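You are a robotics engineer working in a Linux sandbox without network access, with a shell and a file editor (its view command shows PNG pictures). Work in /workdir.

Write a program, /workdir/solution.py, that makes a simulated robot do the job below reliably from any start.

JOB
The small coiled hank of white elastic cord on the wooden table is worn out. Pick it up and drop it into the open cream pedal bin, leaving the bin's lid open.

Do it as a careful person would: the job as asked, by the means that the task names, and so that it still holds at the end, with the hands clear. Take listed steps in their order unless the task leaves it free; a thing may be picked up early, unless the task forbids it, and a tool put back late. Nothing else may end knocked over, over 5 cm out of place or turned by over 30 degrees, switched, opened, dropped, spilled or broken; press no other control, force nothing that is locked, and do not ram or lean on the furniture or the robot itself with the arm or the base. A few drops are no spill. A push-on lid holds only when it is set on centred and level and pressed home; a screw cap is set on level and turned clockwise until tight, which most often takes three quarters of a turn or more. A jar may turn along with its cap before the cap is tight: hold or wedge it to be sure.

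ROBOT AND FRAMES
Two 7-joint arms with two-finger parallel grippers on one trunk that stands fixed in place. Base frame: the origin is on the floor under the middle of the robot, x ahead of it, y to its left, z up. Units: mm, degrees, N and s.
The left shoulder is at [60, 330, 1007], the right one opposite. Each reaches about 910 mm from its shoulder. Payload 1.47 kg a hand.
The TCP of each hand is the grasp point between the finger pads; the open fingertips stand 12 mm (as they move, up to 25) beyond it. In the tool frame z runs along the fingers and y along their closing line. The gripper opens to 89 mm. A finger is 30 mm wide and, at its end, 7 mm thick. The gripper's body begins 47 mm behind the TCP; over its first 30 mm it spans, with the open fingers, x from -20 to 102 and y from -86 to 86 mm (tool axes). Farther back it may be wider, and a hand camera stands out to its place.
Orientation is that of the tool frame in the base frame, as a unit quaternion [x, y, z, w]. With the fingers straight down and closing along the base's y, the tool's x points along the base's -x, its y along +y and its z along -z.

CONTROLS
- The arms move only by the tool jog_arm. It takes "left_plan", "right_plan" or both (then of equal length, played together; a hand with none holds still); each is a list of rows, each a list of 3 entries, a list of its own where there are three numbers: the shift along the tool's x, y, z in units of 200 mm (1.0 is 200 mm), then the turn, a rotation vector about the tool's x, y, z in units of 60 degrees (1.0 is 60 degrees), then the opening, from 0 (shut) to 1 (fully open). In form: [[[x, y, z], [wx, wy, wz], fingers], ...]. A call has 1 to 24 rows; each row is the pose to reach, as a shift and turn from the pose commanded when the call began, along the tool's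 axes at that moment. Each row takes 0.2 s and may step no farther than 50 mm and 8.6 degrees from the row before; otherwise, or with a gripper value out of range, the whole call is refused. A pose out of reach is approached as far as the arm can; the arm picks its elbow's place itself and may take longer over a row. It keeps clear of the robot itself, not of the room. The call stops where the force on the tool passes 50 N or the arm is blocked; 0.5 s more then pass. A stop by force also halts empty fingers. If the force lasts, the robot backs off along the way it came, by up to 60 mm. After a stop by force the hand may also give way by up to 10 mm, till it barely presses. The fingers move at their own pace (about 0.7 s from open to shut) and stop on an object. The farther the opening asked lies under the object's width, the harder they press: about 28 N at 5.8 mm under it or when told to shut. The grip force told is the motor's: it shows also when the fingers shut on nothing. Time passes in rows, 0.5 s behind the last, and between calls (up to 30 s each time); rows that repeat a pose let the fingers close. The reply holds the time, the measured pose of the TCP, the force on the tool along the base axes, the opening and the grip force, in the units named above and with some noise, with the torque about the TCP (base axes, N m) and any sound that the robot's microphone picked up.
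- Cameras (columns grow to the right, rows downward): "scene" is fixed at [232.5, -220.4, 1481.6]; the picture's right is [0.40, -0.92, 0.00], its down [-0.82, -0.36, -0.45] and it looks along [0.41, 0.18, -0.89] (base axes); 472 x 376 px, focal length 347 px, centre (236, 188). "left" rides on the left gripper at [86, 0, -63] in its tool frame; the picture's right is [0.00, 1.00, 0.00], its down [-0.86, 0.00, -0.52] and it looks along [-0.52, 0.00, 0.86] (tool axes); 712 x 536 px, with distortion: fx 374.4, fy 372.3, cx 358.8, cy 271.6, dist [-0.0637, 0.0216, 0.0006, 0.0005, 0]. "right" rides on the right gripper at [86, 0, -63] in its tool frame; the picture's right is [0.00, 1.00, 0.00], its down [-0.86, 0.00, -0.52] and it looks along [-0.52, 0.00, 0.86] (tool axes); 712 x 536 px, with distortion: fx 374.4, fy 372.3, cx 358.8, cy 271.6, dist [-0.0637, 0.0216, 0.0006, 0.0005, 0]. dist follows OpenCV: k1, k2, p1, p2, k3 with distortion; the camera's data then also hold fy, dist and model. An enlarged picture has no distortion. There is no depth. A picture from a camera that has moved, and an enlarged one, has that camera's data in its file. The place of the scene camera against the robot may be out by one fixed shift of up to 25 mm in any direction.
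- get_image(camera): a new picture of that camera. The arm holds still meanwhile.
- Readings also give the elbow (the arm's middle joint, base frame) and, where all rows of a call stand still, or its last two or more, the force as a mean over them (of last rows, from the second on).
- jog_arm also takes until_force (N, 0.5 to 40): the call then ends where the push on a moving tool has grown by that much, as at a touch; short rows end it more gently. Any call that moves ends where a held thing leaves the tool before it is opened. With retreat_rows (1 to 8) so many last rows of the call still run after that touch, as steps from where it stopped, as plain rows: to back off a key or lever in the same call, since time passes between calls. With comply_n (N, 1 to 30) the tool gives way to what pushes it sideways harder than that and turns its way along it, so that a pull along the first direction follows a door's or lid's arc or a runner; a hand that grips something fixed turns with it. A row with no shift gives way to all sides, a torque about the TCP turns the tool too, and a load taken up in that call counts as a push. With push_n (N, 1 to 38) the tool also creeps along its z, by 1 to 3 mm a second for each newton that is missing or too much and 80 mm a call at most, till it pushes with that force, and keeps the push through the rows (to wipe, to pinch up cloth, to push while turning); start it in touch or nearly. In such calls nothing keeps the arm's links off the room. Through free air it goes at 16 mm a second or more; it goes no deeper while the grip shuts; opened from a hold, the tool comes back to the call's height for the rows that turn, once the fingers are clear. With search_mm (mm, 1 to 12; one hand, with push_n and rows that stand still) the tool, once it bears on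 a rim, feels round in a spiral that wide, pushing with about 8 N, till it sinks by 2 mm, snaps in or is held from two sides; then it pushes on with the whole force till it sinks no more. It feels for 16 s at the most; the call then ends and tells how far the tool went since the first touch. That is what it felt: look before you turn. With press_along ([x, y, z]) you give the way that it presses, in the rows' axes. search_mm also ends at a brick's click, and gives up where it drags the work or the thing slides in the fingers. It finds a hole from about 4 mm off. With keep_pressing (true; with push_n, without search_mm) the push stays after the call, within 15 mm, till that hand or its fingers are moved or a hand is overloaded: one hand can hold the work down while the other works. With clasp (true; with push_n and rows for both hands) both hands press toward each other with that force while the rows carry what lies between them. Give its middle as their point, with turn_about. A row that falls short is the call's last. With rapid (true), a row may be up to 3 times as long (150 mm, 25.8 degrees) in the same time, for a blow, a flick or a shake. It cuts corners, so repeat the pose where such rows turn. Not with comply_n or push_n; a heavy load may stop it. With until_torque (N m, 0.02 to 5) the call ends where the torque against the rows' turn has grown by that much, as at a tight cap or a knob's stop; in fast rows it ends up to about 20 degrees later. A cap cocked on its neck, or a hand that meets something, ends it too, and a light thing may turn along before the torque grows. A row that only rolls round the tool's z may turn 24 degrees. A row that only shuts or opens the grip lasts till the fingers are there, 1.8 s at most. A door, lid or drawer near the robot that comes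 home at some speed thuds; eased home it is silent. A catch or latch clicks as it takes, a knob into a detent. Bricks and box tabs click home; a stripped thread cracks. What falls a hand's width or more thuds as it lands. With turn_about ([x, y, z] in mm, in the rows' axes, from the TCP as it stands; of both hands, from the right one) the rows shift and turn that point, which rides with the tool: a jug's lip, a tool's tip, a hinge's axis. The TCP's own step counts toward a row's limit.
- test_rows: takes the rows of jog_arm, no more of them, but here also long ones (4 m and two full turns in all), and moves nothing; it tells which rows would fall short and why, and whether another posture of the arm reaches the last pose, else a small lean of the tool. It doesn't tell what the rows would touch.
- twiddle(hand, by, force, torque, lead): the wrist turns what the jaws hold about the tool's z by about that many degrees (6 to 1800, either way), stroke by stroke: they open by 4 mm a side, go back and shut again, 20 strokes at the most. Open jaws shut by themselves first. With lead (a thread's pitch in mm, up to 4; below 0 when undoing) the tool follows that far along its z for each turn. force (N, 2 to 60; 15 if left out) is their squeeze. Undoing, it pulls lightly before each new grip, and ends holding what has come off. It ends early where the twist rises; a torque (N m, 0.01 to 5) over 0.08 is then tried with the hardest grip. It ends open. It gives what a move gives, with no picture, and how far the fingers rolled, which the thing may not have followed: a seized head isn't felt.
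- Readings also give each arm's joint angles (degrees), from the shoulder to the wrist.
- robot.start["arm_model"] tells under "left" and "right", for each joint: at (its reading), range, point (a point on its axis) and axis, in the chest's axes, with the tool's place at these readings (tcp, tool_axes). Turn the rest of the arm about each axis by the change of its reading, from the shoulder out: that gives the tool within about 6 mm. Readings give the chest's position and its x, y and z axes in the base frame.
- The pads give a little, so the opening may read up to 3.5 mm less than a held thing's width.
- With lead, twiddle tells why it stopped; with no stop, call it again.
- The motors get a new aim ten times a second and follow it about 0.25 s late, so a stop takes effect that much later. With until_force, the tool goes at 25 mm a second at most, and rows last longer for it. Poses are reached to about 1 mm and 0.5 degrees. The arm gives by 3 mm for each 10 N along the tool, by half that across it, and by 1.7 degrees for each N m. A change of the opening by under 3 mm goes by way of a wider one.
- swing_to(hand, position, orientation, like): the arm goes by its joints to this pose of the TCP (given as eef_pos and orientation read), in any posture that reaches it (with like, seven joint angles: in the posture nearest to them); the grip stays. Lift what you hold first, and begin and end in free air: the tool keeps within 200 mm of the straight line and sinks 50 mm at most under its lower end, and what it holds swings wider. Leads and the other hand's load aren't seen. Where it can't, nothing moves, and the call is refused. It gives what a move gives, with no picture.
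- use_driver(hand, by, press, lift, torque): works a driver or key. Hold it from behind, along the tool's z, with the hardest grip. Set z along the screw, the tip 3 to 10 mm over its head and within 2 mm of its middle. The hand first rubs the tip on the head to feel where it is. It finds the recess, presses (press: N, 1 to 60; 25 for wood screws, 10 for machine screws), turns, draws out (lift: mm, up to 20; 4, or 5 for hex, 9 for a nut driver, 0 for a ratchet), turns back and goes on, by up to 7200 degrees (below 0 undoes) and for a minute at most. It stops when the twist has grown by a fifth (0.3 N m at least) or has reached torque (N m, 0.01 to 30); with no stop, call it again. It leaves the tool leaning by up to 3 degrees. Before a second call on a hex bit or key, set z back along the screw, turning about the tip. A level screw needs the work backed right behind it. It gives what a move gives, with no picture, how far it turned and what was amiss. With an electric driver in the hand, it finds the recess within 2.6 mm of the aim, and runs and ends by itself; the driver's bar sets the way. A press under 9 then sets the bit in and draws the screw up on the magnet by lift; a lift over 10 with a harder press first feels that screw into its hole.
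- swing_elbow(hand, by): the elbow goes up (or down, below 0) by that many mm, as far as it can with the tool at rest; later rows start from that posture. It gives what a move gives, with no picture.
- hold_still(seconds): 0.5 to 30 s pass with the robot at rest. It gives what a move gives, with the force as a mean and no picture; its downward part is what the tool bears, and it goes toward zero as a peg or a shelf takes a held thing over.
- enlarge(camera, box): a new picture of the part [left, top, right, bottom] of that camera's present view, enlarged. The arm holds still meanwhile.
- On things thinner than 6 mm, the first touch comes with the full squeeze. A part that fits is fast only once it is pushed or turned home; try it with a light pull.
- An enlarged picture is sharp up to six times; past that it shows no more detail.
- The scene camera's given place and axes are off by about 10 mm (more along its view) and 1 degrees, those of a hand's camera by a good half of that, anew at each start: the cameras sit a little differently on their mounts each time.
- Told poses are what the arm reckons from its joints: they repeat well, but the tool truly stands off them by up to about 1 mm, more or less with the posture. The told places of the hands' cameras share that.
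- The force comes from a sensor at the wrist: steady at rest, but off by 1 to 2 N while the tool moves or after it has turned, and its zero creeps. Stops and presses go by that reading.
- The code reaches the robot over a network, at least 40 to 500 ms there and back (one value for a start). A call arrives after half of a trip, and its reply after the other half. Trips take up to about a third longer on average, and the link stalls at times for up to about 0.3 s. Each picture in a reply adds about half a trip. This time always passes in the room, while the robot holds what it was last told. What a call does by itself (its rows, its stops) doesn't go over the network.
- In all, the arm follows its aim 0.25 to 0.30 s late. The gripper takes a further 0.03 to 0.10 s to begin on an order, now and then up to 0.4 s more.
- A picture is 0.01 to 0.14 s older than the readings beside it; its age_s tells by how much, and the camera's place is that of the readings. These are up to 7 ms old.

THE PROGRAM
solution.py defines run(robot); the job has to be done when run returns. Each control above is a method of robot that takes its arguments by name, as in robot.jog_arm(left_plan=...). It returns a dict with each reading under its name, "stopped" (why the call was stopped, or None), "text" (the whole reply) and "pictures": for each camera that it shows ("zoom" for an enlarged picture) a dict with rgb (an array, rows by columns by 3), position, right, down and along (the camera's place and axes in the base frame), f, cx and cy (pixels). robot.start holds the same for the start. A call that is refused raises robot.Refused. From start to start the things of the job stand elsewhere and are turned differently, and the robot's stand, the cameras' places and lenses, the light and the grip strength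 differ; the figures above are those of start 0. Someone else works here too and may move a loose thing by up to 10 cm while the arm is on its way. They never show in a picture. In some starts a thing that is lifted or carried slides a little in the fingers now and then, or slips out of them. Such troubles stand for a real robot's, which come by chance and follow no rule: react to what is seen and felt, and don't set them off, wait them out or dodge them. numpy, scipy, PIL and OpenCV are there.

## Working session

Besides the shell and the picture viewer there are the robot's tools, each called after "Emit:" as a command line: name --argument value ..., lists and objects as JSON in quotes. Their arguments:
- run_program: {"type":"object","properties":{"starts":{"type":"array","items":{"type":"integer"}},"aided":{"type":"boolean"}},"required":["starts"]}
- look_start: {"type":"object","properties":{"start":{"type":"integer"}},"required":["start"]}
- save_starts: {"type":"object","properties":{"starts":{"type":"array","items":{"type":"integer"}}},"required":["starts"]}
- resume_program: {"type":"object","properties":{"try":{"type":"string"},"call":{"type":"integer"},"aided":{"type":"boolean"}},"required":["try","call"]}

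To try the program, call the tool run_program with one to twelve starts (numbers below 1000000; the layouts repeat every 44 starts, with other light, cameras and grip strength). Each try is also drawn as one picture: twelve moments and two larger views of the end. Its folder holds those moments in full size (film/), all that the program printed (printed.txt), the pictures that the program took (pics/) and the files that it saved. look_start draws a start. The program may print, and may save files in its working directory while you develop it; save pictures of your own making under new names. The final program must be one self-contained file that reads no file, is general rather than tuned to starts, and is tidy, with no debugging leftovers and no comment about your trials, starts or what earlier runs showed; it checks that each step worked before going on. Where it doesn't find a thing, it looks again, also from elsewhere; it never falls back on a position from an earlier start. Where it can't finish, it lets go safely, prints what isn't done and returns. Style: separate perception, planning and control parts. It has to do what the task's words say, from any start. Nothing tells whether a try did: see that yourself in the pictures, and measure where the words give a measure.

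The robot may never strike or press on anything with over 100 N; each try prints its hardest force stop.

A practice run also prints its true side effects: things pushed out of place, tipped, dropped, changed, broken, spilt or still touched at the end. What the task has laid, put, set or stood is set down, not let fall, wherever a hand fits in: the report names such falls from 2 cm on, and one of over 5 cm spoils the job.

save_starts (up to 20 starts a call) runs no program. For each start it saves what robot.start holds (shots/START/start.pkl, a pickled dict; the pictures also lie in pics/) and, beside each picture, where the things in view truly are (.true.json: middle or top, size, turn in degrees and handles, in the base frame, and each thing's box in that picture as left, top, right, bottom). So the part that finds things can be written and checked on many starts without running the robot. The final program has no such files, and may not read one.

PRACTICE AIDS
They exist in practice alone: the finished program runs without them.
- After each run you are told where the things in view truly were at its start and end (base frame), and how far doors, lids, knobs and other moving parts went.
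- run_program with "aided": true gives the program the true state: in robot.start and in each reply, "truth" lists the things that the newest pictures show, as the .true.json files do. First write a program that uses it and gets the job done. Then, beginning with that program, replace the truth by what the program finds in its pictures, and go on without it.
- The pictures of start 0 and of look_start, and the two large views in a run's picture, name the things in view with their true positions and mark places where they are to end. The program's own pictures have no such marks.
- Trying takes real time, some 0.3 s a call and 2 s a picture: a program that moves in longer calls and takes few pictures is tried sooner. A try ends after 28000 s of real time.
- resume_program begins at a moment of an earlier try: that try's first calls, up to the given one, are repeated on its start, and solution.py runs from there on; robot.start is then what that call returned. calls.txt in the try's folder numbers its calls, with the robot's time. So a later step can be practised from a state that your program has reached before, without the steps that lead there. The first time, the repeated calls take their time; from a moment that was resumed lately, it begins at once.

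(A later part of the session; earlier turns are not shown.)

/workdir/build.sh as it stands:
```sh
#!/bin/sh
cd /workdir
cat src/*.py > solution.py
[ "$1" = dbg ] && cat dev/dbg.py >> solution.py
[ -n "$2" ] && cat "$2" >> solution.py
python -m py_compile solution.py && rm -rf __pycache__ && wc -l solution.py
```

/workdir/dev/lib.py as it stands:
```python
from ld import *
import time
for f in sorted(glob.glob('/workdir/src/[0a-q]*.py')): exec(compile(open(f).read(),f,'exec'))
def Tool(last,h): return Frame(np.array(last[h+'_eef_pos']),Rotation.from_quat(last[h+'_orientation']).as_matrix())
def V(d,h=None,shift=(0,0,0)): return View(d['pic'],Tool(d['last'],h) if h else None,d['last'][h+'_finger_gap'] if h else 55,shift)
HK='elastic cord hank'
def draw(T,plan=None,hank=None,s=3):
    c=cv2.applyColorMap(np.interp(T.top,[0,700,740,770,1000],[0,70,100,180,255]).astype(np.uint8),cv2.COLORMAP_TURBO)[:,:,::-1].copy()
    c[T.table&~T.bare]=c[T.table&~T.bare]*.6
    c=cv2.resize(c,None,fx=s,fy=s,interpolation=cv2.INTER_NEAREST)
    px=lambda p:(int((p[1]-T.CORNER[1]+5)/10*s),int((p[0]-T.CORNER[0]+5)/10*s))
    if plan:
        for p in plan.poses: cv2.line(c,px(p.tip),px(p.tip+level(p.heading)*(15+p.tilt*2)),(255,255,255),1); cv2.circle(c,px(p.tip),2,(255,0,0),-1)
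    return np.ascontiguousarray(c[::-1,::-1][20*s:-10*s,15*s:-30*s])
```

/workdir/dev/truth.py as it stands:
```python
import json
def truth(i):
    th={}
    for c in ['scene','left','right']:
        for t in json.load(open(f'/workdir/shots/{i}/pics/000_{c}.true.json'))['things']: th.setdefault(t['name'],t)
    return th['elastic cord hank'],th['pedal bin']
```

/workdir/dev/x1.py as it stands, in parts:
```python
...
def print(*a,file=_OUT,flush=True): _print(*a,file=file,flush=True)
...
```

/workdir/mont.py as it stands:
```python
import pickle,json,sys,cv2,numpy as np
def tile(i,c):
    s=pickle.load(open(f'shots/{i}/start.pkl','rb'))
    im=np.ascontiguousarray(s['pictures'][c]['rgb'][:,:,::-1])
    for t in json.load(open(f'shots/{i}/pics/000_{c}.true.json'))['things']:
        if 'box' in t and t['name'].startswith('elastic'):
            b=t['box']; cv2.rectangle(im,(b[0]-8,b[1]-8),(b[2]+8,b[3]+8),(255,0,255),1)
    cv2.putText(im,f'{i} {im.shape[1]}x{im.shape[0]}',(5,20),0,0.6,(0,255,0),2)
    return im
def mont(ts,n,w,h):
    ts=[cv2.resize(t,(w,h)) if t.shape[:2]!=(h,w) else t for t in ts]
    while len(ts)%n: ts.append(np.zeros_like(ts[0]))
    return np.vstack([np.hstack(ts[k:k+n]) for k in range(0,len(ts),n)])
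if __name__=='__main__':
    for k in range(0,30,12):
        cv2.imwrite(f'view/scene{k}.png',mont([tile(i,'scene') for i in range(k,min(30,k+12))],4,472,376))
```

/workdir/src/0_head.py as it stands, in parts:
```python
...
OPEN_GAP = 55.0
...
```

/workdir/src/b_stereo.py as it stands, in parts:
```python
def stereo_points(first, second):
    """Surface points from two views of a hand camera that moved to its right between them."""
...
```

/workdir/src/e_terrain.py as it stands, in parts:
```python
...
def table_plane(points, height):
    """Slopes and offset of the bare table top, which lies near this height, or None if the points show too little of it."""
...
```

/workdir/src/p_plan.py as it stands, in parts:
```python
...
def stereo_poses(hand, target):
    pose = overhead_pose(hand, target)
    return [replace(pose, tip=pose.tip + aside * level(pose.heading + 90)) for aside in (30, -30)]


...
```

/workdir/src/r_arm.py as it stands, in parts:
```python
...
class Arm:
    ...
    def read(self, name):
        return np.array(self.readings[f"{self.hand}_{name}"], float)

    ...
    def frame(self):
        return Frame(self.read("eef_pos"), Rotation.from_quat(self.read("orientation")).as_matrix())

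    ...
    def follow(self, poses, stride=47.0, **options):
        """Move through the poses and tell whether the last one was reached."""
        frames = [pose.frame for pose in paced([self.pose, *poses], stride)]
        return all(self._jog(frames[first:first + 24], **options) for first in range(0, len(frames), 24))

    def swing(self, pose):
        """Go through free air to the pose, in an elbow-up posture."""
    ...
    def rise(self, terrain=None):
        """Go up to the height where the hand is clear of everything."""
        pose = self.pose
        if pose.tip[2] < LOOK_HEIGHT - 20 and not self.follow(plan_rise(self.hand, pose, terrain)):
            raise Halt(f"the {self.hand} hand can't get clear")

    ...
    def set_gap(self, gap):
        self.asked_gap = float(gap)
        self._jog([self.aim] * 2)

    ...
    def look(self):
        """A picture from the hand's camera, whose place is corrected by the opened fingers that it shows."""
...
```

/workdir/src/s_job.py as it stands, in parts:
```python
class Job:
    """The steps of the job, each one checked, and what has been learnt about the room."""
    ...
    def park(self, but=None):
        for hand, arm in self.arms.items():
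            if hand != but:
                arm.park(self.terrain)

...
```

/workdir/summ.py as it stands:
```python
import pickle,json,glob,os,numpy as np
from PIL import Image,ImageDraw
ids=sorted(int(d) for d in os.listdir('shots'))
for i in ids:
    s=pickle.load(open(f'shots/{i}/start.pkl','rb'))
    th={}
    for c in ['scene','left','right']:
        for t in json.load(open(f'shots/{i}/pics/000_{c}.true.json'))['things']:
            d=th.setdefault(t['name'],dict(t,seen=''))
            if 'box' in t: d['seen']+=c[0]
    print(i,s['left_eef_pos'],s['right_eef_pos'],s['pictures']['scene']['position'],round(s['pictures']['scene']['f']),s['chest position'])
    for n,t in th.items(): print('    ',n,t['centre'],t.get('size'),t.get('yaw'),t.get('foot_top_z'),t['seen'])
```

```bash
cd /workdir && cat dev/t13.py dev/ld.py; ls runs | tail -15; grep -v "jog_arm\|follow\|mounting" runs/032_start22/trace.txt | cut -c1-220 | head -120
```

```text
from lib import *
for n in sys.argv[1:]:
  for i,r in runs(int(n)):
    L=[e for e in pickle.load(open(r+'/log.pkl','rb')) if e[1]=='get_image' and e[2]['camera']!='scene']
    o=[]
    for a,b in zip(L,L[1:]):
        if b[0]-a[0]!=2 or a[2]!=b[2]: continue
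        h=a[2]['camera']; va,vb=[View(e[3]['pictures'][h]) for e in (a,b)]
        if va.origin[2]<1100: continue
        for v,e in((va,a),(vb,b)): v.tool=Tool(e[4],h)
        P=stereo_points(va,vb); pl=table_plane(P,755); fl=P[np.abs(P[:,2])<150,2]
        lag=[np.linalg.norm(v.tool.carry([86,0,-63])-v.origin) for v in (va,vb)]
        if pl is not None: m=np.median(P[np.abs(P[:,2]-755)<30],0); o.append(f"#{a[0]} {m[:2]@pl[:2]+pl[2]:.0f} fl {np.median(fl) if len(fl)>3000 else np.nan:.0f} age {a[3]['pictures'][h].get('age_s')} {b[3]['pictures'][h].get('age_s')} lag {lag[0]:.1f} {lag[1]:.1f}")
    print(i,' | '.join(o[:4]))
import pickle,glob,numpy as np,cv2,sys
sys.path.insert(0,'/workdir'); sys.path.insert(0,'/workdir/dev')
from mont import mont
from truth import truth
np.set_printoptions(precision=1,suppress=True,linewidth=200)
def load(run):
    out={}
    for tag,c,rep,last in pickle.load(open(run+'/log.pkl','rb')):
        out[tag]=dict(pic=rep['pictures'][c],last=last,truth={t['name']:t for t in rep.get('truth',[])})
    return out
def runs(*ns):
    return sorted(((int(r.split('start')[1]),r) for n in ns for r in glob.glob(f'/workdir/runs/{n:03d}_start*')))
def save(name,ts,n,w,h): cv2.imwrite(f'/workdir/view/{name}.png',mont([np.ascontiguousarray(t[:,:,::-1]) for t in ts],n,w,h))
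def label(im,s):
    im=np.ascontiguousarray(im).copy(); cv2.putText(im,str(s),(4,18),0,.55,(0,255,0),2); return im
030_start7
030_start9
031_start5
032_start15
032_start16
032_start17
032_start18
032_start19
032_start20
032_start21
032_start22
032_start23
032_start24
032_start25
032_start26
find_bin() ...
  #5 t8.7 swing_to left n0 [329.6, 600.1, 1100.4] ask 0.0 gap 54.9 gf 0.1 F [-2.0, 0.0, -0.6] el [  29.  303. 1302.]  
  #6 t12.3 swing_to right n0 [329.8, -600.2, 1100.7] ask 0.0 gap 54.9 gf 0.1 F [2.4, 0.0, -1.2] el [  27. -301. 1301.]  
  #7 get_image {'camera': 'scene'} 
  bin_mouths([650.   0.   0.], 800.0, 0.3) -> [[ 538. -268.  345.]]
  survey(right, [ 538. -268.  345.]) ...
    #8 t14.3 swing_to right n0 [472.3, -246.0, 1097.0] ask 0.0 gap 54.9 gf 0.0 F [2.7, -0.3, -0.8] el [ -56. -357. 1280.]  
    #9 get_image {'camera': 'right'} 
    #11 get_image {'camera': 'right'} 
  survey -> [, arr(177932, 3)]
  bin_mouths([ 538. -268.  345.], 400, 0.5) -> [[ 518. -260.  345.]]
  confirm_bin([ 518. -260.  345.], arr(177932, 3)) -> Bin([ 518. -260.  345.] 195.0)
find_bin -> None
look_for_hank(None, None, False) ...
  #12 t18.9 swing_to right n0 [330.1, -599.7, 1100.2] ask 0.0 gap 54.9 gf 0.0 F [2.3, -0.2, -0.9] el [  28. -302. 1302.]  
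  #13 get_image {'camera': 'scene'} 
  #14 enlarge {'camera': 'scene', 'box': [336, 267, 415, 329]} 
  find_hank([854. 258. 750.], 40) -> Hank([851.4 254.  750. ] yaw -74 side 1 sc 0.83)
  survey(left, [851.4 254.  750. ]) ...
    #15 t21.1 swing_to left n0 [782.2, 289.4, 1097.3] ask 0.0 gap 54.9 gf 0.0 F [-1.5, -0.3, -1.4] el [ 245.  323. 1240.]  
    #16 get_image {'camera': 'left'} 
    #18 get_image {'camera': 'left'} 
  survey -> [, arr(206065, 3)]
  find_hank([851.4 254.  750. ], 400) -> Hank([833.1 255.  750. ] yaw -72 side 1 sc 0.80)
  find_hank([833.1 255.  771.9], 60) -> Hank([832.1 253.7 771.9] yaw -72 side 1 sc 0.79)
  table_level(arr(206065, 3), Hank([832.1 253.7 771.9] yaw -72 side 1 sc 0.79)) -> 770.1
  survey(left, [614.8 166.2 733.5]) ...
    #19 t25.6 swing_to left n0 [563.1, 212.5, 1096.9] ask 0.0 gap 54.9 gf 0.1 F [-1.6, -0.7, -1.5] el [  38.  334. 1304.]  
    #20 get_image {'camera': 'left'} 
    #22 get_image {'camera': 'left'} 
  survey -> [, arr(210239, 3)]
look_for_hank -> [left, Hank([832.1 253.7 771.9] yaw -72 side 1 sc 0.79)]
plan_job(Hank([832.1 253.7 771.9] yaw -72 side 1 sc 0.79), left, [], True) -> Plan(left>right cost 2.20 n 9 Pose([832.1 253.7 813.4] 48 35)..Pose([640.   60.  813.4] 0 35))
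grasp(left, Hank([832.1 253.7 771.9] yaw -72 side 1 sc 0.79), Pose([832.1 253.7 813.4] 48 35)) ...
  plan_travel(left, Pose([ 558.4  151.6 1075. ] -16 30), Pose([839.6 262.5 822.3] 48 35)) -> [13: ..Pose([839.6 262.5 822.3] 48 35)]
  #24 get_image {'camera': 'left'} 
  find_hank([832.1 253.7 771.9], 40) -> Hank([833.7 257.9 771.9] yaw -74 side 1 sc 0.77)
  touch_down(left, Pose([841.4 266.7 777.3] 48 35)) -> None
grasp -> False
look_for_hank(left, [832.1 253.7 771.9], False) ...
  survey(left, [832.1 253.7 771.9]) ...
    plan_travel(left, Pose([841.4 266.7 804.3] 48 35), Pose([ 791.5  270.7 1075. ] -5 30)) -> [9: ..Pose([ 791.5  270.7 1075. ] -5 30)]
    #30 t44.8 swing_to left n0 [772.5, 288.8, 1095.2] ask 0.0 gap 54.9 gf 0.1 F [-0.4, -0.4, 0.0] el [ 234.  324. 1248.]  
    #31 get_image {'camera': 'left'} 
    #33 get_image {'camera': 'left'} 
  survey -> [, arr(233418, 3)]
  find_hank([832.1 253.7 770.1], 400) -> Hank([832.2 254.7 770.1] yaw -72 side 1 sc 0.79)
  find_hank([832.2 254.7 736.1], 60) -> Hank([834.4 256.6 736.1] yaw -76 side 1 sc 0.78)
look_for_hank -> [left, Hank([834.4 256.6 736.1] yaw -76 side 1 sc 0.78)]
plan_job(Hank([834.4 256.6 736.1] yaw -76 side 1 sc 0.78), left, [48.0], True) -> None
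#34 t50.3 swing_to left n0 [329.3, 600.7, 1100.6] ask 0.0 gap 54.9 gf 0.2 F [-0.7, 0.3, 0.8] el [  27.  300. 1301.]  
```

```bash
cd /workdir && cat > dev/x2.py <<'E'

def _exp(robot):
    job=Job(robot)
    for arm in job.arms.values():
        arm.set_gap(OPEN_GAP); arm.rise()
    job.park()
    out=open('res.txt','w')
    def height(a,b):
        a.shift=b.shift
        P=stereo_points(a,b); pl=table_plane(P,755)
        if pl is None: return 'none'
        m=np.median(P[np.abs(P[:,2]-755)<30],0); return f'{m[:2]@pl[:2]+pl[2]:.0f}'
    for hand,target in (('left',np.array([830.,250,750])),('left',np.array([640.,100,750])),('left',np.array([830.,250,750]))):
        arm=job.arms[hand]; p1,p2=stereo_poses(hand,target)
        arm.swing(p1); a0=arm.look(); f0=arm.frame; a1=arm.look(); robot.hold_still(seconds=1.5); a2=arm.look()
        arm.follow([p2]); b0=arm.look(); b1=arm.look(); robot.hold_still(seconds=1.5); b2=arm.look()
        arm.follow([p1]); robot.hold_still(seconds=1.5); c2=arm.look()
        print(hand,target,'now',height(a0,b0),'second',height(a1,b1),'held',height(a2,b2),'back',height(c2,b2),'drift',[ (v.frame.origin-a2.frame.origin).round(1) for v in (a0,a1)],[ (v.frame.origin-b2.frame.origin).round(1) for v in (b0,b1)],file=out,flush=True)
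_run=_exp
E
./build.sh dbg dev/x2.py
```

```text
1127 solution.py
```

Emit:
run_program --starts '[22,19,25]'

```text
start 22: the program crashed; ended at 17 s after 10 calls; force stops 0; side effects: none; picture: runs/033_start22/film.png
truly, at the start (base frame, mm): elastic cord hank middle [832.0, 256.0, 753.0], turned -76.0 degrees; pedal bin middle [518.0, -262.0, 172.0], turned 105.0 degrees
truly, at the end (base frame, mm): elastic cord hank middle [832.0, 256.0, 753.0], turned -76.0 degrees; pedal bin middle [518.0, -262.0, 172.0], turned 105.0 degrees
Traceback (most recent call last):
  File "solution.py", line 1102, in run
    try: _run(_Spy(robot))
         ~~~~^^^^^^^^^^^^^
  File "solution.py", line 1123, in _exp
    arm.swing(p1); a0=arm.look(); f0=arm.frame; a1=arm.look(); robot.hold_still(seconds=1.5); a2=arm.look()
                                                               ~~~~~~~~~~~~~~~~^^^^^^^^^^^^^
  File "solution.py", line 1095, in call
    h=k.get('hand') or [a[:-5] for a in k if a.endswith('_plan')][0]
                       ~~~~~~~~~~~~~~~~~~~~~~~~~~~~~~~~~~~~~~~~~~^^^
IndexError: list index out of range

start 19: the program crashed; ended at 18 s after 10 calls; force stops 0; side effects: none; picture: runs/033_start19/film.png
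truly, at the start (base frame, mm): elastic cord hank middle [798.0, 105.0, 753.0], turned 140.0 degrees; pedal bin middle [560.0, -130.0, 172.0], turned 112.0 degrees
truly, at the end (base frame, mm): elastic cord hank middle [798.0, 105.0, 753.0], turned 140.0 degrees; pedal bin middle [560.0, -130.0, 172.0], turned 112.0 degrees; cotton square middle [1025.0, 184.0, 763.0], its own corners [[921.0, 286.0, 764.0], [919.0, 92.0, 763.0], [1117.0, 89.0, 763.0], [1118.0, 283.0, 763.0]], 100% lying open; wool pressing mat middle [1030.0, 188.0, 756.0], turned -90.0 degrees; die press lever middle [1106.0, 480.0, 881.0], turned to -0.0 degrees (shut 0.0, open 36.0)
truly, parts that move: die press lever turns from 0 (shut) to 36 (open) degrees: -0 at the start, -0 to -0 on the way, -0 at the end
Traceback (most recent call last):
  File "solution.py", line 1102, in run
    try: _run(_Spy(robot))
         ~~~~^^^^^^^^^^^^^
  File "solution.py", line 1123, in _exp
    arm.swing(p1); a0=arm.look(); f0=arm.frame; a1=arm.look(); robot.hold_still(seconds=1.5); a2=arm.look()
                                                               ~~~~~~~~~~~~~~~~^^^^^^^^^^^^^
  File "solution.py", line 1095, in call
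    h=k.get('hand') or [a[:-5] for a in k if a.endswith('_plan')][0]
                       ~~~~~~~~~~~~~~~~~~~~~~~~~~~~~~~~~~~~~~~~~~^^^
IndexError: list index out of range

start 25: the program crashed; ended at 20 s after 10 calls; force stops 0; side effects: none; picture: runs/033_start25/film.png
truly, at the start (base frame, mm): elastic cord hank middle [825.0, 91.0, 753.0], turned -92.0 degrees; pedal bin middle [445.0, 97.0, 172.0], turned 38.0 degrees
truly, at the end (base frame, mm): elastic cord hank middle [825.0, 91.0, 753.0], turned -92.0 degrees; pedal bin middle [445.0, 97.0, 172.0], turned 38.0 degrees
Traceback (most recent call last):
  File "solution.py", line 1102, in run
    try: _run(_Spy(robot))
         ~~~~^^^^^^^^^^^^^
  File "solution.py", line 1123, in _exp
    arm.swing(p1); a0=arm.look(); f0=arm.frame; a1=arm.look(); robot.hold_still(seconds=1.5); a2=arm.look()
                                                               ~~~~~~~~~~~~~~~~^^^^^^^^^^^^^
  File "solution.py", line 1095, in call
    h=k.get('hand') or [a[:-5] for a in k if a.endswith('_plan')][0]
                       ~~~~~~~~~~~~~~~~~~~~~~~~~~~~~~~~~~~~~~~~~~^^^
IndexError: list index out of range
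```

```bash
cd /workdir && python - <<'E'
s=open('dev/dbg.py').read()
s=s.replace("""h=k.get('hand') or [a[:-5] for a in k if a.endswith('_plan')][0]""","""h=s.h=k.get('hand') or ([a[:-5] for a in k if a.endswith('_plan')]+[s.__dict__.get('h','left')])[0]""")
open('dev/dbg.py','w').write(s)
E
./build.sh dbg dev/x2.py
```

```text
1127 solution.py
```

Emit:
run_program --starts '[22,19,25]'

```text
start 22: the program ran to its end; ended at 52 s after 45 calls; force stops 0; side effects: none; picture: runs/034_start22/film.png
truly, at the start (base frame, mm): elastic cord hank middle [832.0, 256.0, 753.0], turned -76.0 degrees; pedal bin middle [518.0, -262.0, 172.0], turned 105.0 degrees
truly, at the end (base frame, mm): elastic cord hank middle [832.0, 256.0, 753.0], turned -76.0 degrees; pedal bin middle [518.0, -262.0, 172.0], turned 105.0 degrees

start 19: the program ran to its end; ended at 56 s after 45 calls; force stops 0; side effects: none; picture: runs/034_start19/film.png
truly, at the start (base frame, mm): elastic cord hank middle [798.0, 105.0, 753.0], turned 140.0 degrees; pedal bin middle [560.0, -130.0, 172.0], turned 112.0 degrees
truly, at the end (base frame, mm): elastic cord hank middle [798.0, 105.0, 753.0], turned 140.0 degrees; pedal bin middle [560.0, -130.0, 172.0], turned 112.0 degrees; cotton square middle [1025.0, 184.0, 763.0], its own corners [[921.0, 286.0, 764.0], [919.0, 92.0, 763.0], [1117.0, 89.0, 763.0], [1118.0, 283.0, 763.0]], 100% lying open; wool pressing mat middle [1030.0, 188.0, 756.0], turned -90.0 degrees; die press lever middle [1106.0, 480.0, 881.0], turned to -0.0 degrees (shut 0.0, open 36.0)
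truly, parts that move: die press lever turns from 0 (shut) to 36 (open) degrees: -0 at the start, -0 to -0 on the way, -0 at the end

start 25: the program ran to its end; ended at 68 s after 45 calls; force stops 0; side effects: none; picture: runs/034_start25/film.png
truly, at the start (base frame, mm): elastic cord hank middle [825.0, 91.0, 753.0], turned -92.0 degrees; pedal bin middle [445.0, 97.0, 172.0], turned 38.0 degrees
truly, at the end (base frame, mm): elastic cord hank middle [825.0, 91.0, 753.0], turned -92.0 degrees; pedal bin middle [445.0, 97.0, 172.0], turned 38.0 degrees
```

```bash
cd /workdir && tail runs/034_*/res.txt; sed -n 1,40p runs/034_start22/trace.txt | grep -v mounting | cut -c1-200
```

```text
==> runs/034_start19/res.txt <==
left [830. 250. 750.] now 746 second 747 held 747 back 746 drift [array([-0.1,  0.1,  0.1]), array([ 0. ,  0. , -0.1])] [array([ 0.1, -0.2, -0.1]), array([0. , 0. , 0.1])]
left [640. 100. 750.] now 752 second 749 held 749 back 746 drift [array([ 0. , -0.4, -0.1]), array([-0.1,  0. , -0.1])] [array([-0.1, -0.3,  0. ]), array([ 0. , -0.1,  0. ])]
left [830. 250. 750.] now 737 second 752 held 747 back 745 drift [array([-0.1,  1.3,  0.2]), array([ 0. , -0.1, -0.1])] [array([-0.8,  0.6, -0.1]), array([ 0. ,  0.1, -0.4])]

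==> runs/034_start22/res.txt <==
left [830. 250. 750.] now 749 second 750 held 751 back 750 drift [array([ 0. ,  0.1, -0.1]), array([ 0. ,  0.1, -0.2])] [array([-0.1, -0.2, -0.1]), array([ 0. , -0.1,  0. ])]
left [640. 100. 750.] now 744 second 749 held 750 back 750 drift [array([-0.5, -0.3, -0.3]), array([-0.2,  0. , -0.1])] [array([-0.1, -0.3,  0. ]), array([-0.1, -0.3,  0. ])]
left [830. 250. 750.] now 753 second 753 held 750 back 751 drift [array([ 0.8,  0.7, -0.5]), array([0.1, 0.4, 0.2])] [array([ 0. , -0.3, -0.2]), array([ 0. ,  0. , -0.1])]

==> runs/034_start25/res.txt <==
left [830. 250. 750.] now 749 second 747 held 748 back 748 drift [array([ 0.1, -0.2,  0. ]), array([ 0. ,  0.1, -0.2])] [array([0. , 0.1, 0.1]), array([0., 0., 0.])]
left [640. 100. 750.] now 751 second 751 held 751 back 749 drift [array([ 0. ,  0. , -0.1]), array([0., 0., 0.])] [array([-0.1, -0.2, -0.1]), array([0., 0., 0.])]
left [830. 250. 750.] now 747 second 745 held 746 back 747 drift [array([ 0. , -0.1,  0. ]), array([0., 0., 0.])] [array([ 0. , -0.2, -0.1]), array([0., 0., 0.])]
#1 t1.2 jog_arm left n2 [470.4, 215.6, 1001.6] ask 55.0 gap 54.9 gf 0.0 F [0.0, 0.1, 0.0] el [  71.  354. 1303.]  
  #2 t2.4 jog_arm left n3 [470.2, 215.7, 1100.5] ask 55.0 gap 54.9 gf 0.0 F [0.2, 0.0, 0.0] el [  68.  355. 1304.]  
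follow(left, [Pose([ 470.2  215.6 1075. ] -180 0)]) -> True
#3 t3.6 jog_arm right n2 [466.5, -209.6, 1025.9] ask 55.0 gap 54.9 gf 0.1 F [0.0, 0.1, 0.0] el [ 120. -459. 1269.]  
  #4 t4.6 jog_arm right n2 [466.5, -209.9, 1100.1] ask 55.0 gap 54.9 gf 0.0 F [0.0, 0.0, -0.2] el [ 118. -444. 1276.]  
follow(right, [Pose([ 466.5 -209.6 1075. ] 180 0)]) -> True
#5 t8.6 swing_to left n0 [329.9, 600.3, 1100.2] ask 0.0 gap 54.9 gf 0.1 F [-2.0, -0.1, -0.6] el [  28.  303. 1302.]  
#6 t12.1 swing_to right n0 [330.2, -600.5, 1099.9] ask 0.0 gap 54.9 gf 0.1 F [2.3, -0.1, -1.1] el [  29. -302. 1302.]  
#7 t14.6 swing_to left n0 [771.1, 287.3, 1097.0] ask 0.0 gap 54.9 gf 0.1 F [-1.7, -0.7, -1.5] el [ 233.  323. 1249.]  
#8 get_image {'camera': 'left'} 
#9 get_image {'camera': 'left'} 
#10 t17.2 hold_still left n0 [771.0, 287.3, 1097.1] ask 0.0 gap 54.9 gf 0.0 F [-1.7, -0.7, -1.7] el [ 233.  323. 1249.]  
#11 get_image {'camera': 'left'} 
  #12 t19.3 jog_arm left n2 [764.9, 226.9, 1096.7] ask 55.0 gap 54.9 gf 0.0 F [-1.6, -0.5, -1.7] el [ 232.  306. 1249.]  
follow(left, [Pose([ 777.2  225.3 1075. ] -6 30)]) -> True
#13 get_image {'camera': 'left'} 
#14 get_image {'camera': 'left'} 
#15 t21.8 hold_still left n0 [764.9, 227.1, 1096.9] ask 0.0 gap 54.9 gf 0.0 F [-1.6, -0.3, -1.7] el [ 232.  306. 1249.]  
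#16 get_image {'camera': 'left'} 
  #17 t23.3 jog_arm left n2 [770.4, 286.7, 1096.6] ask 55.0 gap 54.9 gf 0.1 F [-2.0, -0.6, -1.6] el [ 232.  323. 1250.]  
follow(left, [Pose([ 783.4  285.  1075. ] -6 30)]) -> True
#18 t25.4 hold_still left n0 [770.3, 286.4, 1096.6] ask 0.0 gap 54.9 gf 0.1 F [-1.7, -0.9, -1.8] el [ 232.  323. 1250.]  
#19 get_image {'camera': 'left'} 
#20 t29.1 swing_to left n0 [592.4, 150.6, 1096.4] ask 0.0 gap 54.9 gf 0.1 F [-1.4, -0.5, -1.7] el [  82.  323. 1304.]  
#21 get_image {'camera': 'left'} 
#22 get_image {'camera': 'left'} 
#23 t31.6 hold_still left n0 [593.0, 150.9, 1096.7] ask 0.0 gap 54.9 gf 0.0 F [-1.4, -0.9, -1.7] el [  82.  323. 1304.]  
#24 get_image {'camera': 'left'} 
  #25 t32.8 jog_arm left n2 [571.0, 95.1, 1096.9] ask 55.0 gap 54.9 gf 0.0 F [-1.5, -0.5, -1.7] el [  80.  318. 1304.]  
follow(left, [Pose([ 582.5   90.5 1075. ] -22 30)]) -> True
```

```bash
cd /workdir && python dev/summ.py 30 32; cat dev/pinches.py
```

```text
030_start1 surveys 5 
     677,311,751 l>r c2.09 h24 t35 z793 t35 GRASPFAIL 
     647,228,750 r c1.39 h24 t30 z380 t0 pinch 24.7/1.5 (sc 0.60) seen ok
030_start3 surveys 7 
     463,632,747 l c0.26 h-54 t0 z380 t15 pinch 25.3/2.2 STOP:stopped in row 7 (left hand): the arm was blocked (hand on something o LEANT: o ['the left wrist leant on something, up to 55 N', 'stops  LEANT:]  ['the left wrist leant on something, up to 37 N', 'hardes DROPFAIL 
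     461,632,749 l c0.29 h-60 t0 z380 t15 pinch 24.4/2.3 STOP:stopped in row 7 (left hand): the arm was blocked (hand on something o LEANT: o ['the left wrist leant on something, up to 24 N', 'hardes LEANT:]  ['the left wrist leant on something, up to 11 N', 'hardes DROPFAIL 
     459,633,748 l c0.31 h-66 t0 z380 t15 pinch 25.3/2.2 (sc 0.77) seen ok
030_start4 surveys 4 
     762,86,753 l c0.41 h-12 t10 z422 t20 pinch 25.2/2.0 DROPFAIL 
     768,64,751 l c0.47 h-36 t15 z421 t20 pinch 25.2/0.8 (sc 0.62) seen ok
030_start5 surveys 3 
     824,246,746 l c0.44 h-24 t20 z380 t15 pinch 24.4/1.2 (sc 0.60) seen ok
030_start6 surveys 12 
     717,155,755 l c2.13 h-84 t5 z547 t40 pinch 24.8/2.5 ( -> None) notseen ( -> None) notseen DROPFAIL ( -> None) notseen
030_start7 surveys 3 
     786,117,750 l c0.43 h-30 t15 z380 t5 pinch 25.2/2.6 (sc 0.60) seen ok
030_start9 surveys 5 
     746,156,750 l c0.84 h-42 t5 z504 t30 pinch 25.2/1.2 LIFTLOSS 
     746,157,754 l c0.86 h-42 t5 z505 t30 GRASPFAIL 
     838,187,751 l c1.31 h-18 t25 z504 t30 pinch 25.2/1.3 (sc 0.80) seen ok
030_start10 surveys 3 
     744,84,736 l c1.04 h-90 t20 z380 t0 pinch 24.4/2.5 (sc 0.79) seen ok
030_start11 surveys 4 
     601,321,749 l>r c5.70 h-18 t0 z790 t30 pinch 26.0/1.4 
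     602,-11,749 r c0.10 h54 t0 z380 t0 LEFT@[600.9, -8.7, 774.9] pinch 25.2/2.2 (sc 0.57) seen ok
030_start12 surveys 4 
     819,287,752 l c0.45 h-42 t20 z380 t10 GRASPFAIL 
     840,238,750 l c1.07 h-48 t30 z380 t10 pinch 25.2/2.4 (sc 0.71) seen ok
030_start13 surveys 5 
     761,60,753 r c1.59 h60 t30 z422 t15 GRASPFAIL 
     690,29,747 r c0.38 h12 t5 z421 t20 pinch 24.7/1.2 (sc 0.80) seen ok
030_start14 surveys 3 
     728,20,752 l c1.03 h-72 t15 z504 t30 pinch 25.2/2.4 (sc 0.62) seen ok
032_start15 surveys 4 
     446,270,752 r c0.98 h-18 t15 z380 t5 pinch 24.5/2.5 seen ok
032_start16 surveys 4 
     909,165,749 l>r c2.10 h-6 t55 z791 t55 pinch 25.2/1.6 
     664,27,752 r c0.03 h30 t0 z380 t0 pinch 24.8/1.3 seen ok
032_start17 surveys 12 
     901,285,758 l>r c2.31 h-24 t45 z800 t45 pinch 25.4/1.7 
     673,74,753 r c0.26 h30 t10 z380 t20 pinch 25.0/2.2 DROPFAIL notseen
032_start18 surveys 4 
     791,227,749 l>l c2.87 h-72 t25 z791 t25 pinch 24.8/1.2 
     820,89,750 l c0.53 h-18 t25 z380 t0 pinch 25.9/1.5 seen ok
032_start19 surveys 6 
     794,101,766 l c0.99 h-60 t25 z423 t20 GRASPFAIL 
     839,78,747 l c5.36 h-42 t40 z421 t20 pinch 22.0/1.3 LIFTLOSS 
     839,78,743 l>l c5.41 h-36 t35 z785 t35 LEFT@[837.8, 80.7, 780.1] pinch 18.7/1.8 LIFTLOSS NOPLAN
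032_start20 surveys 3 
     737,221,750 l c0.18 h6 t0 z380 t20 pinch 25.1/2.2 seen ok
032_start21 surveys 3 
     734,348,751 l c0.18 h-78 t0 z380 t5 pinch 25.5/2.4 seen ok
032_start22 surveys 4 
     832,253,771 l>r c2.20 h48 t35 z813 t35 NOTOUCH GRASPFAIL NOPLAN
032_start23 surveys 4 
     535,267,751 r c1.95 h102 t25 z380 t0 pinch 30.3/2.7 seen ok
032_start24 surveys 10 
     717,99,753 r c1.11 h66 t25 z380 t30 pinch 27.5/0.1 GRASPFAIL 
     723,100,751 r c0.80 h54 t25 z380 t30 GRASPFAIL 
     716,42,749 r c0.64 h78 t20 z380 t30 LEFT@[713.3, 40.3, 778.5] pinch 24.9/1.3 LEFT@[712.1, 41.8, 806.1] LIFTLOSS 
     713,46,751 r c0.54 h78 t20 z380 t30 pinch 24.1/0.0 GRASPFAIL 
     713,47,747 l>r c3.11 h42 t5 z789 t10 pinch 31.3/2.7 
     693,-81,750 r c0.18 h12 t0 z380 t30 pinch 25.2/2.6 seen ok
032_start25 surveys 4 
     825,96,750 l>r c2.09 h30 t45 z792 t45 pinch 27.5/1.1 NOPLAN
032_start26 surveys 3 
     600,299,753 l c1.37 h-96 t0 z504 t55 pinch 25.1/2.0 seen ok
import re,sys
for r in sys.argv[1:]:
    L=open(r+'/trace.txt').read().split('\n'); 
    for i,l in enumerate(L):
        if 'pinch(' in l:
            j=i-1; o=[]
            while 'jog_arm' in L[j] or 'holds' in L[j]:
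                m=re.search(r'ask (\S+) gap (\S+) gf (\S+)',L[j]) or re.search(r'()gap (\S+) gf (\S+)',L[j])
                if m: o.append(f'{m[1]}>{m[2]}/{m[3]}')
                j-=1
            print(l.strip(),' '.join(o[::-1]))
```

```bash
cd /workdir && awk '/^grasp\(/{p=1} /^look_for_hank\(/{p=0} p' runs/032_start24/trace.txt | grep -v "mounting\|plan_travel\|follow" | cut -c1-170 | sed 's/el \[.*\]//; s/jog_arm//' | head -130
```

```text
grasp(right, Hank([717.4  99.9 753.8] yaw 98 side 1 sc 0.80), Pose([717.4  99.9 795.3] 66 25)) ...
    #28 t44.1  right n8 [716.8, 98.6, 825.4] ask 55.0 gap 54.8 gf 0.1 F [1.9, -0.6, -3.4]   
  #29 get_image {'camera': 'right'} 
  find_hank([717.4  99.9 753.8], 40) -> Hank([721.5  98.  753.8] yaw 98 side 1 sc 0.82)
      #30 t46.0  right n1 [720.1, 96.9, 798.1] ask 55.0 gap 54.8 gf 0.0 F [1.9, -0.5, -3.8]   
      #31 t48.9  right n13 [720.8, 97.0, 776.2] ask 55.0 gap 55.1 gf 0.6 F [-0.1, 0.2, 0.6]  stopped in row 10 (right hand): the force on the
  touch_down(right, Pose([724.7 106.2 757. ] 66 25)) -> 749.6
  #32 get_image {'camera': 'right'} 
  find_hank([721.5  98.  753.1], 40) -> Hank([721.3  97.9 753.1] yaw 98 side 1 sc 0.81)
    #33 t51.4  right n1 [719.6, 96.6, 778.3] ask 55.0 gap 54.8 gf 0.0 F [-0.2, -0.2, 0.0]   
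    #34 t52.7  right n2 [719.8, 96.8, 778.9] ask 25.1 gap 25.2 gf 0.1 F [0.2, 0.0, 1.1]   
    #35 t53.9  right n2 [719.7, 96.8, 778.9] ask 24.5 gap 25.2 gf 0.1 F [0.2, 0.5, 1.5]   
    #36 t56.0  right n2 [719.8, 96.3, 779.0] ask 23.9 gap 24.4 gf 25.3 F [-0.9, -0.5, 2.5]   
    #37 t57.3  right n2 [720.1, 95.8, 778.8] ask 31.0 gap 30.7 gf 0.1 F [0.1, -0.3, 2.0]   
    #38 t58.5  right n2 [720.1, 95.8, 778.8] ask 30.4 gap 30.7 gf 0.1 F [0.5, -0.8, 2.1]   
    #39 t60.2  right n2 [719.4, 95.9, 778.7] ask 29.8 gap 29.9 gf 0.1 F [0.0, 0.2, 0.1]   
    #40 t61.4  right n2 [719.6, 95.9, 778.8] ask 29.2 gap 29.9 gf 0.2 F [0.2, 0.2, -0.1]   
    #41 t63.0  right n2 [719.8, 95.9, 778.8] ask 28.6 gap 29.3 gf 0.5 F [-0.2, 0.5, 0.7]   
    #42 t64.3  right n2 [719.8, 95.9, 778.8] ask 28.2 gap 29.3 gf 0.1 F [-0.2, 0.6, 1.0]   
    #43 t65.6  right n2 [719.8, 95.9, 778.8] ask 27.6 gap 27.5 gf 0.1 F [0.1, -0.2, 0.5]   
  pinch(right, 26.6) -> False
  #44 t67.0  right n2 [719.8, 95.9, 778.8] ask 55.0 gap 54.8 gf 0.1 F [0.1, 0.0, 0.1]   
    #45 t68.0  right n1 [719.6, 95.6, 821.1] ask 55.0 gap 54.8 gf 0.1 F [-0.1, 0.2, -1.3]   
grasp -> False
grasp(right, Hank([723.  100.9 751.9] yaw 94 side 1 sc 0.78), Pose([723.  100.9 793.4] 54 25)) ...
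    #51 t79.5  right n8 [722.2, 100.7, 823.8] ask 55.0 gap 54.8 gf 0.0 F [0.4, 0.3, 0.0]   
  #52 get_image {'camera': 'right'} 
  find_hank([723.  100.9 751.9], 40) -> Hank([720.9  99.6 751.9] yaw 98 side 1 sc 0.81)
      #53 t81.4  right n1 [719.5, 99.1, 796.0] ask 55.0 gap 54.8 gf 0.0 F [-0.4, 0.1, -0.9]   
      #54 t84.1  right n13 [720.3, 99.3, 776.2] ask 55.0 gap 54.8 gf 0.3 F [-0.4, -0.6, 0.6]  stopped in row 10 (right hand): the force on th
  touch_down(right, Pose([726.2 107.1 755. ] 54 25)) -> 749.7
  #55 get_image {'camera': 'right'} 
  find_hank([720.9  99.6 753.2], 40) -> None
  #56 t86.6  right n2 [720.1, 98.9, 776.3] ask 55.0 gap 54.8 gf 0.2 F [-0.1, 0.4, 1.1]   
    #57 t87.6  right n1 [718.7, 97.2, 815.8] ask 55.0 gap 54.8 gf 0.0 F [0.0, 0.0, -1.7]   
grasp -> False
grasp(right, Hank([716.6  42.1 749.4] yaw 116 side 1 sc 0.79), Pose([716.6  42.1 790.9] 78 20)) ...
    #63 t99.1  right n8 [716.8, 41.6, 819.5] ask 55.0 gap 54.8 gf 0.0 F [-0.6, 0.0, 0.5]   
  #64 get_image {'camera': 'right'} 
  find_hank([716.6  42.1 749.4], 40) -> Hank([714.9  39.1 749.4] yaw 114 side 1 sc 0.79)
      #65 t101.7  right n1 [714.3, 38.4, 793.4] ask 55.0 gap 54.8 gf 0.0 F [-0.7, 0.0, 0.3]   
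      #66 t104.3  right n13 [715.4, 38.5, 775.9] ask 55.0 gap 54.8 gf 0.3 F [0.1, -0.2, 0.5]  stopped in row 9 (right hand): the force on the
  touch_down(right, Pose([716.2  47.  751.3] 78 20)) -> 749.8
  #67 get_image {'camera': 'right'} 
  find_hank([714.9  39.1 753.3], 40) -> Hank([715.3  41.  753.3] yaw 116 side 1 sc 0.80)
    #68 t106.8  right n1 [714.0, 40.5, 777.7] ask 55.0 gap 54.8 gf 0.0 F [0.2, -0.5, 0.0]   
    #69 t108.3  right n2 [714.4, 40.3, 778.7] ask 26.6 gap 26.7 gf 0.4 F [1.3, -0.3, 1.8]   
    #70 t109.5  right n2 [714.4, 40.3, 778.7] ask 26.0 gap 26.7 gf 0.7 F [1.5, -0.3, 2.2]   
    #71 t110.7  right n2 [714.4, 40.3, 778.7] ask 25.6 gap 26.7 gf 0.1 F [1.5, -0.4, 2.4]   
    #72 t112.5  right n2 [713.3, 40.3, 778.5] ask 25.0 gap 25.5 gf 0.1 F [0.9, -1.0, 2.3]  stopped in row 2 (right hand): the held thing left
    #73 t114.4  right n2 [712.6, 41.3, 778.8] ask 24.4 gap 24.9 gf 1.3 F [-0.1, -0.8, 2.7]   
  pinch(right, 28.1) -> True
grasp -> True
lift(right) ...
    #74 t115.5  right n1 [712.1, 41.8, 806.1] ask 24.4 gap 24.1 gf 0.0 F [0.7, 0.3, 0.8]  stopped in row 1 (right hand): the held thing left 
    #75 t116.7  right n2 [711.2, 41.5, 805.2] ask 24.4 gap 24.1 gf 0.0 F [0.3, -0.2, -0.1]   
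  holds(right) -> False
  #76 t118.0  right n2 [711.2, 41.5, 805.2] ask 55.0 gap 54.8 gf 0.0 F [0.2, -0.2, -0.2]   
lift -> False
grasp(right, Hank([713.7  46.1 751.8] yaw 108 side 1 sc 0.79), Pose([713.7  46.1 793.3] 78 20)) ...
    #82 t131.0  right n9 [713.4, 46.3, 823.7] ask 55.0 gap 54.8 gf 0.1 F [0.5, -0.1, -0.2]   
  #83 get_image {'camera': 'right'} 
  find_hank([713.7  46.1 751.8], 40) -> Hank([711.7  44.7 751.8] yaw 108 side 1 sc 0.81)
      #84 t133.6  right n1 [711.6, 45.0, 795.3] ask 55.0 gap 54.8 gf 0.1 F [0.3, 0.0, 0.0]   
      #85 t136.2  right n13 [710.9, 44.6, 775.8] ask 55.0 gap 54.8 gf 0.2 F [0.2, 0.3, 0.7]  stopped in row 9 (right hand): the force on the 
  touch_down(right, Pose([713.   53.  753.7] 78 20)) -> 749.7
  #86 get_image {'camera': 'right'} 
  find_hank([711.7  44.7 753.2], 40) -> Hank([711.6  45.1 753.2] yaw 108 side 1 sc 0.79)
    #87 t138.2  right n1 [711.8, 44.1, 778.8] ask 55.0 gap 54.8 gf 0.1 F [-0.1, -0.5, 0.1]   
    #88 t139.8  right n2 [711.5, 44.6, 778.8] ask 24.7 gap 24.9 gf 0.1 F [0.2, 0.0, 0.1]   
    #89 t140.9  right n2 [711.5, 44.6, 778.8] ask 24.1 gap 24.9 gf 0.1 F [0.1, 0.1, 0.3]   
    #90 t142.7  right n2 [711.6, 44.5, 778.9] ask 23.5 gap 24.4 gf 3.3 F [0.3, -0.2, 0.5]   
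    #91 t144.3  right n2 [711.4, 44.6, 779.0] ask 23.9 gap 24.4 gf 0.5 F [0.2, 0.2, 0.1]   
    #92 t145.6  right n2 [711.4, 44.9, 779.0] ask 23.5 gap 24.4 gf 0.4 F [0.2, 0.4, 0.1]   
    #93 t146.9  right n2 [711.4, 44.9, 779.0] ask 22.9 gap 24.4 gf 2.9 F [0.0, 0.2, 0.3]   
    #94 t148.1  right n2 [711.4, 44.9, 779.0] ask 23.2 gap 24.4 gf 3.3 F [0.0, 0.2, 0.3]   
    #95 t149.3  right n2 [711.4, 44.9, 779.0] ask 23.6 gap 24.4 gf 3.2 F [-0.1, 0.2, 0.1]   
    #96 t150.5  right n2 [711.4, 44.9, 779.0] ask 24.0 gap 24.4 gf 2.9 F [0.1, 0.2, 0.0]   
    #97 t152.3  right n2 [711.4, 44.9, 779.0] ask 24.2 gap 24.1 gf 0.0 F [-0.1, 0.2, 0.2]   
  pinch(right, 26.2) -> False
  #98 t153.9  right n2 [711.4, 44.9, 779.0] ask 55.0 gap 55.1 gf 0.0 F [0.0, 0.0, -0.1]   
    #99 t155.6  right n1 [711.0, 44.2, 821.8] ask 55.0 gap 55.1 gf 0.1 F [0.1, 0.0, 0.0]   
grasp -> False
grasp(left, Hank([713.8  47.2 747.4] yaw 108 side 1 sc 0.76), Pose([713.8  47.2 788.9] 42 5)) ...
    #110 t178.3  left n11 [712.1, 45.4, 814.9] ask 55.0 gap 54.8 gf 0.1 F [-0.2, 0.0, -0.2]   
  #111 get_image {'camera': 'left'} 
  find_hank([713.8  47.2 747.4], 40) -> Hank([707.8  43.6 747.4] yaw 102 side 1 sc 0.72)
      #112 t180.7  left n1 [706.8, 41.6, 789.2] ask 55.0 gap 54.8 gf 0.0 F [-0.3, -0.4, 0.0]   
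      #113 t183.1  left n13 [706.5, 41.3, 773.0] ask 55.0 gap 55.1 gf 0.5 F [-0.1, 0.2, 1.0]  stopped in row 8 (left hand): the force on the 
  touch_down(left, Pose([707.6  43.1 745.5] 42 5)) -> 749.5
  #114 get_image {'camera': 'left'} 
  find_hank([707.8  43.6 753. ], 40) -> Hank([710.8  45.5 753. ] yaw 102 side 1 sc 0.73)
    #115 t185.0  left n1 [708.3, 44.0, 775.5] ask 55.0 gap 54.8 gf 0.1 F [-0.1, 0.2, -0.2]   
    #116 t187.4  left n2 [708.6, 43.9, 775.8] ask 29.5 gap 31.3 gf 5.1 F [0.0, -0.2, 1.0]   
    #117 t189.1  left n2 [708.4, 44.1, 775.7] ask 30.4 gap 31.3 gf 0.0 F [-0.4, 0.3, 0.6]   
    #118 t190.4  left n2 [708.3, 44.0, 775.7] ask 29.8 gap 31.3 gf 2.7 F [-0.3, 0.0, 0.2]   
  pinch(left, 31.0) -> True
grasp -> True
lift(left) ...
    #119 t192.3  left n1 [707.6, 44.9, 818.2] ask 29.8 gap 31.3 gf 1.6 F [0.2, 0.2, 0.1]   
  holds(left) -> True
lift -> True
relay(left, [12: ..Pose([690.  -80.  788.9] -24 10)]) ...
    #120 t195.2  left n11 [684.6, -78.3, 810.6] ask 29.8 gap 31.3 gf 1.9 F [0.0, -0.3, 0.2]   
  set_down(left) ...
    holds(left) -> True
        #121 t196.2  left n1 [685.9, -77.8, 786.2] ask 29.8 gap 31.3 gf 2.5 F [0.0, 0.6, 0.7]   
        #122 t197.9  left n13 [684.8, -77.4, 777.0] ask 29.8 gap 31.3 gf 2.1 F [0.2, -0.3, 0.5]  stopped in row 5 (left hand): the force on t
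    touch_down(left, Pose([690.  -80.  743.9] -24 10)) -> 750.2
    #123 t200.0  left n2 [685.7, -77.9, 778.8] ask 55.0 gap 54.8 gf 0.0 F [-0.2, 0.1, -0.1]   
      #124 t201.8  left n1 [686.2, -79.0, 815.0] ask 55.0 gap 54.8 gf 0.0 F [0.1, 0.0, -0.1]   
  set_down -> None
relay -> None
grasp(right, Hank([693.5 -81.3 750.4] yaw 40 side 1 sc 0.79), Pose([693.5 -81.3 791.9] 12 0)) ...
    #131 t218.3  right n8 [692.7, -80.0, 817.2] ask 55.0 gap 55.1 gf 0.1 F [0.8, 0.4, -0.7]   
  #132 get_image {'camera': 'right'} 
  find_hank([693.5 -81.3 750.4], 40) -> Hank([688.6 -81.9 750.4] yaw 36 side 1 sc 0.75)
      #133 t220.8  right n1 [689.7, -80.9, 791.4] ask 55.0 gap 55.1 gf 0.0 F [0.9, 0.2, -0.3]   
      #134 t223.4  right n13 [690.0, -80.6, 772.0] ask 55.0 gap 55.1 gf 0.1 F [-0.2, -0.3, 0.5]  stopped in row 9 (right hand): the force on 
  touch_down(right, Pose([689.2 -81.1 747.2] 12 0)) -> 749.7
  #135 get_image {'camera': 'right'} 
  find_hank([688.6 -81.9 753.2], 40) -> Hank([690.7 -81.9 753.2] yaw 36 side 1 sc 0.70)
    #136 t225.9  right n1 [690.4, -82.0, 774.0] ask 55.0 gap 55.1 gf 0.1 F [0.1, -0.2, 0.3]   
    #137 t227.2  right n2 [690.9, -80.7, 775.1] ask 23.7 gap 26.1 gf 6.5 F [-0.8, 1.3, 2.5]   
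    #138 t228.9  right n2 [690.7, -82.5, 775.1] ask 25.1 gap 24.9 gf 0.6 F [-0.8, -1.3, 2.8]   
    #139 t230.1  right n2 [690.7, -82.5, 775.1] ask 24.7 gap 24.9 gf 0.0 F [-1.0, -1.3, 2.6]   
    #140 t231.3  right n2 [690.7, -82.5, 775.1] ask 24.1 gap 24.9 gf 0.3 F [-0.6, -1.1, 2.6]   
    #141 t232.7  right n2 [690.6, -82.3, 775.1] ask 23.5 gap 24.9 gf 4.2 F [-0.8, -1.2, 2.9]   
    #142 t234.4  right n2 [690.4, -80.8, 775.2] ask 24.1 gap 25.5 gf 3.4 F [-0.2, 0.7, 2.2]   
    #143 t236.1  right n2 [690.6, -81.3, 775.2] ask 24.6 gap 25.2 gf 0.5 F [-0.3, 0.3, 2.5]   
```

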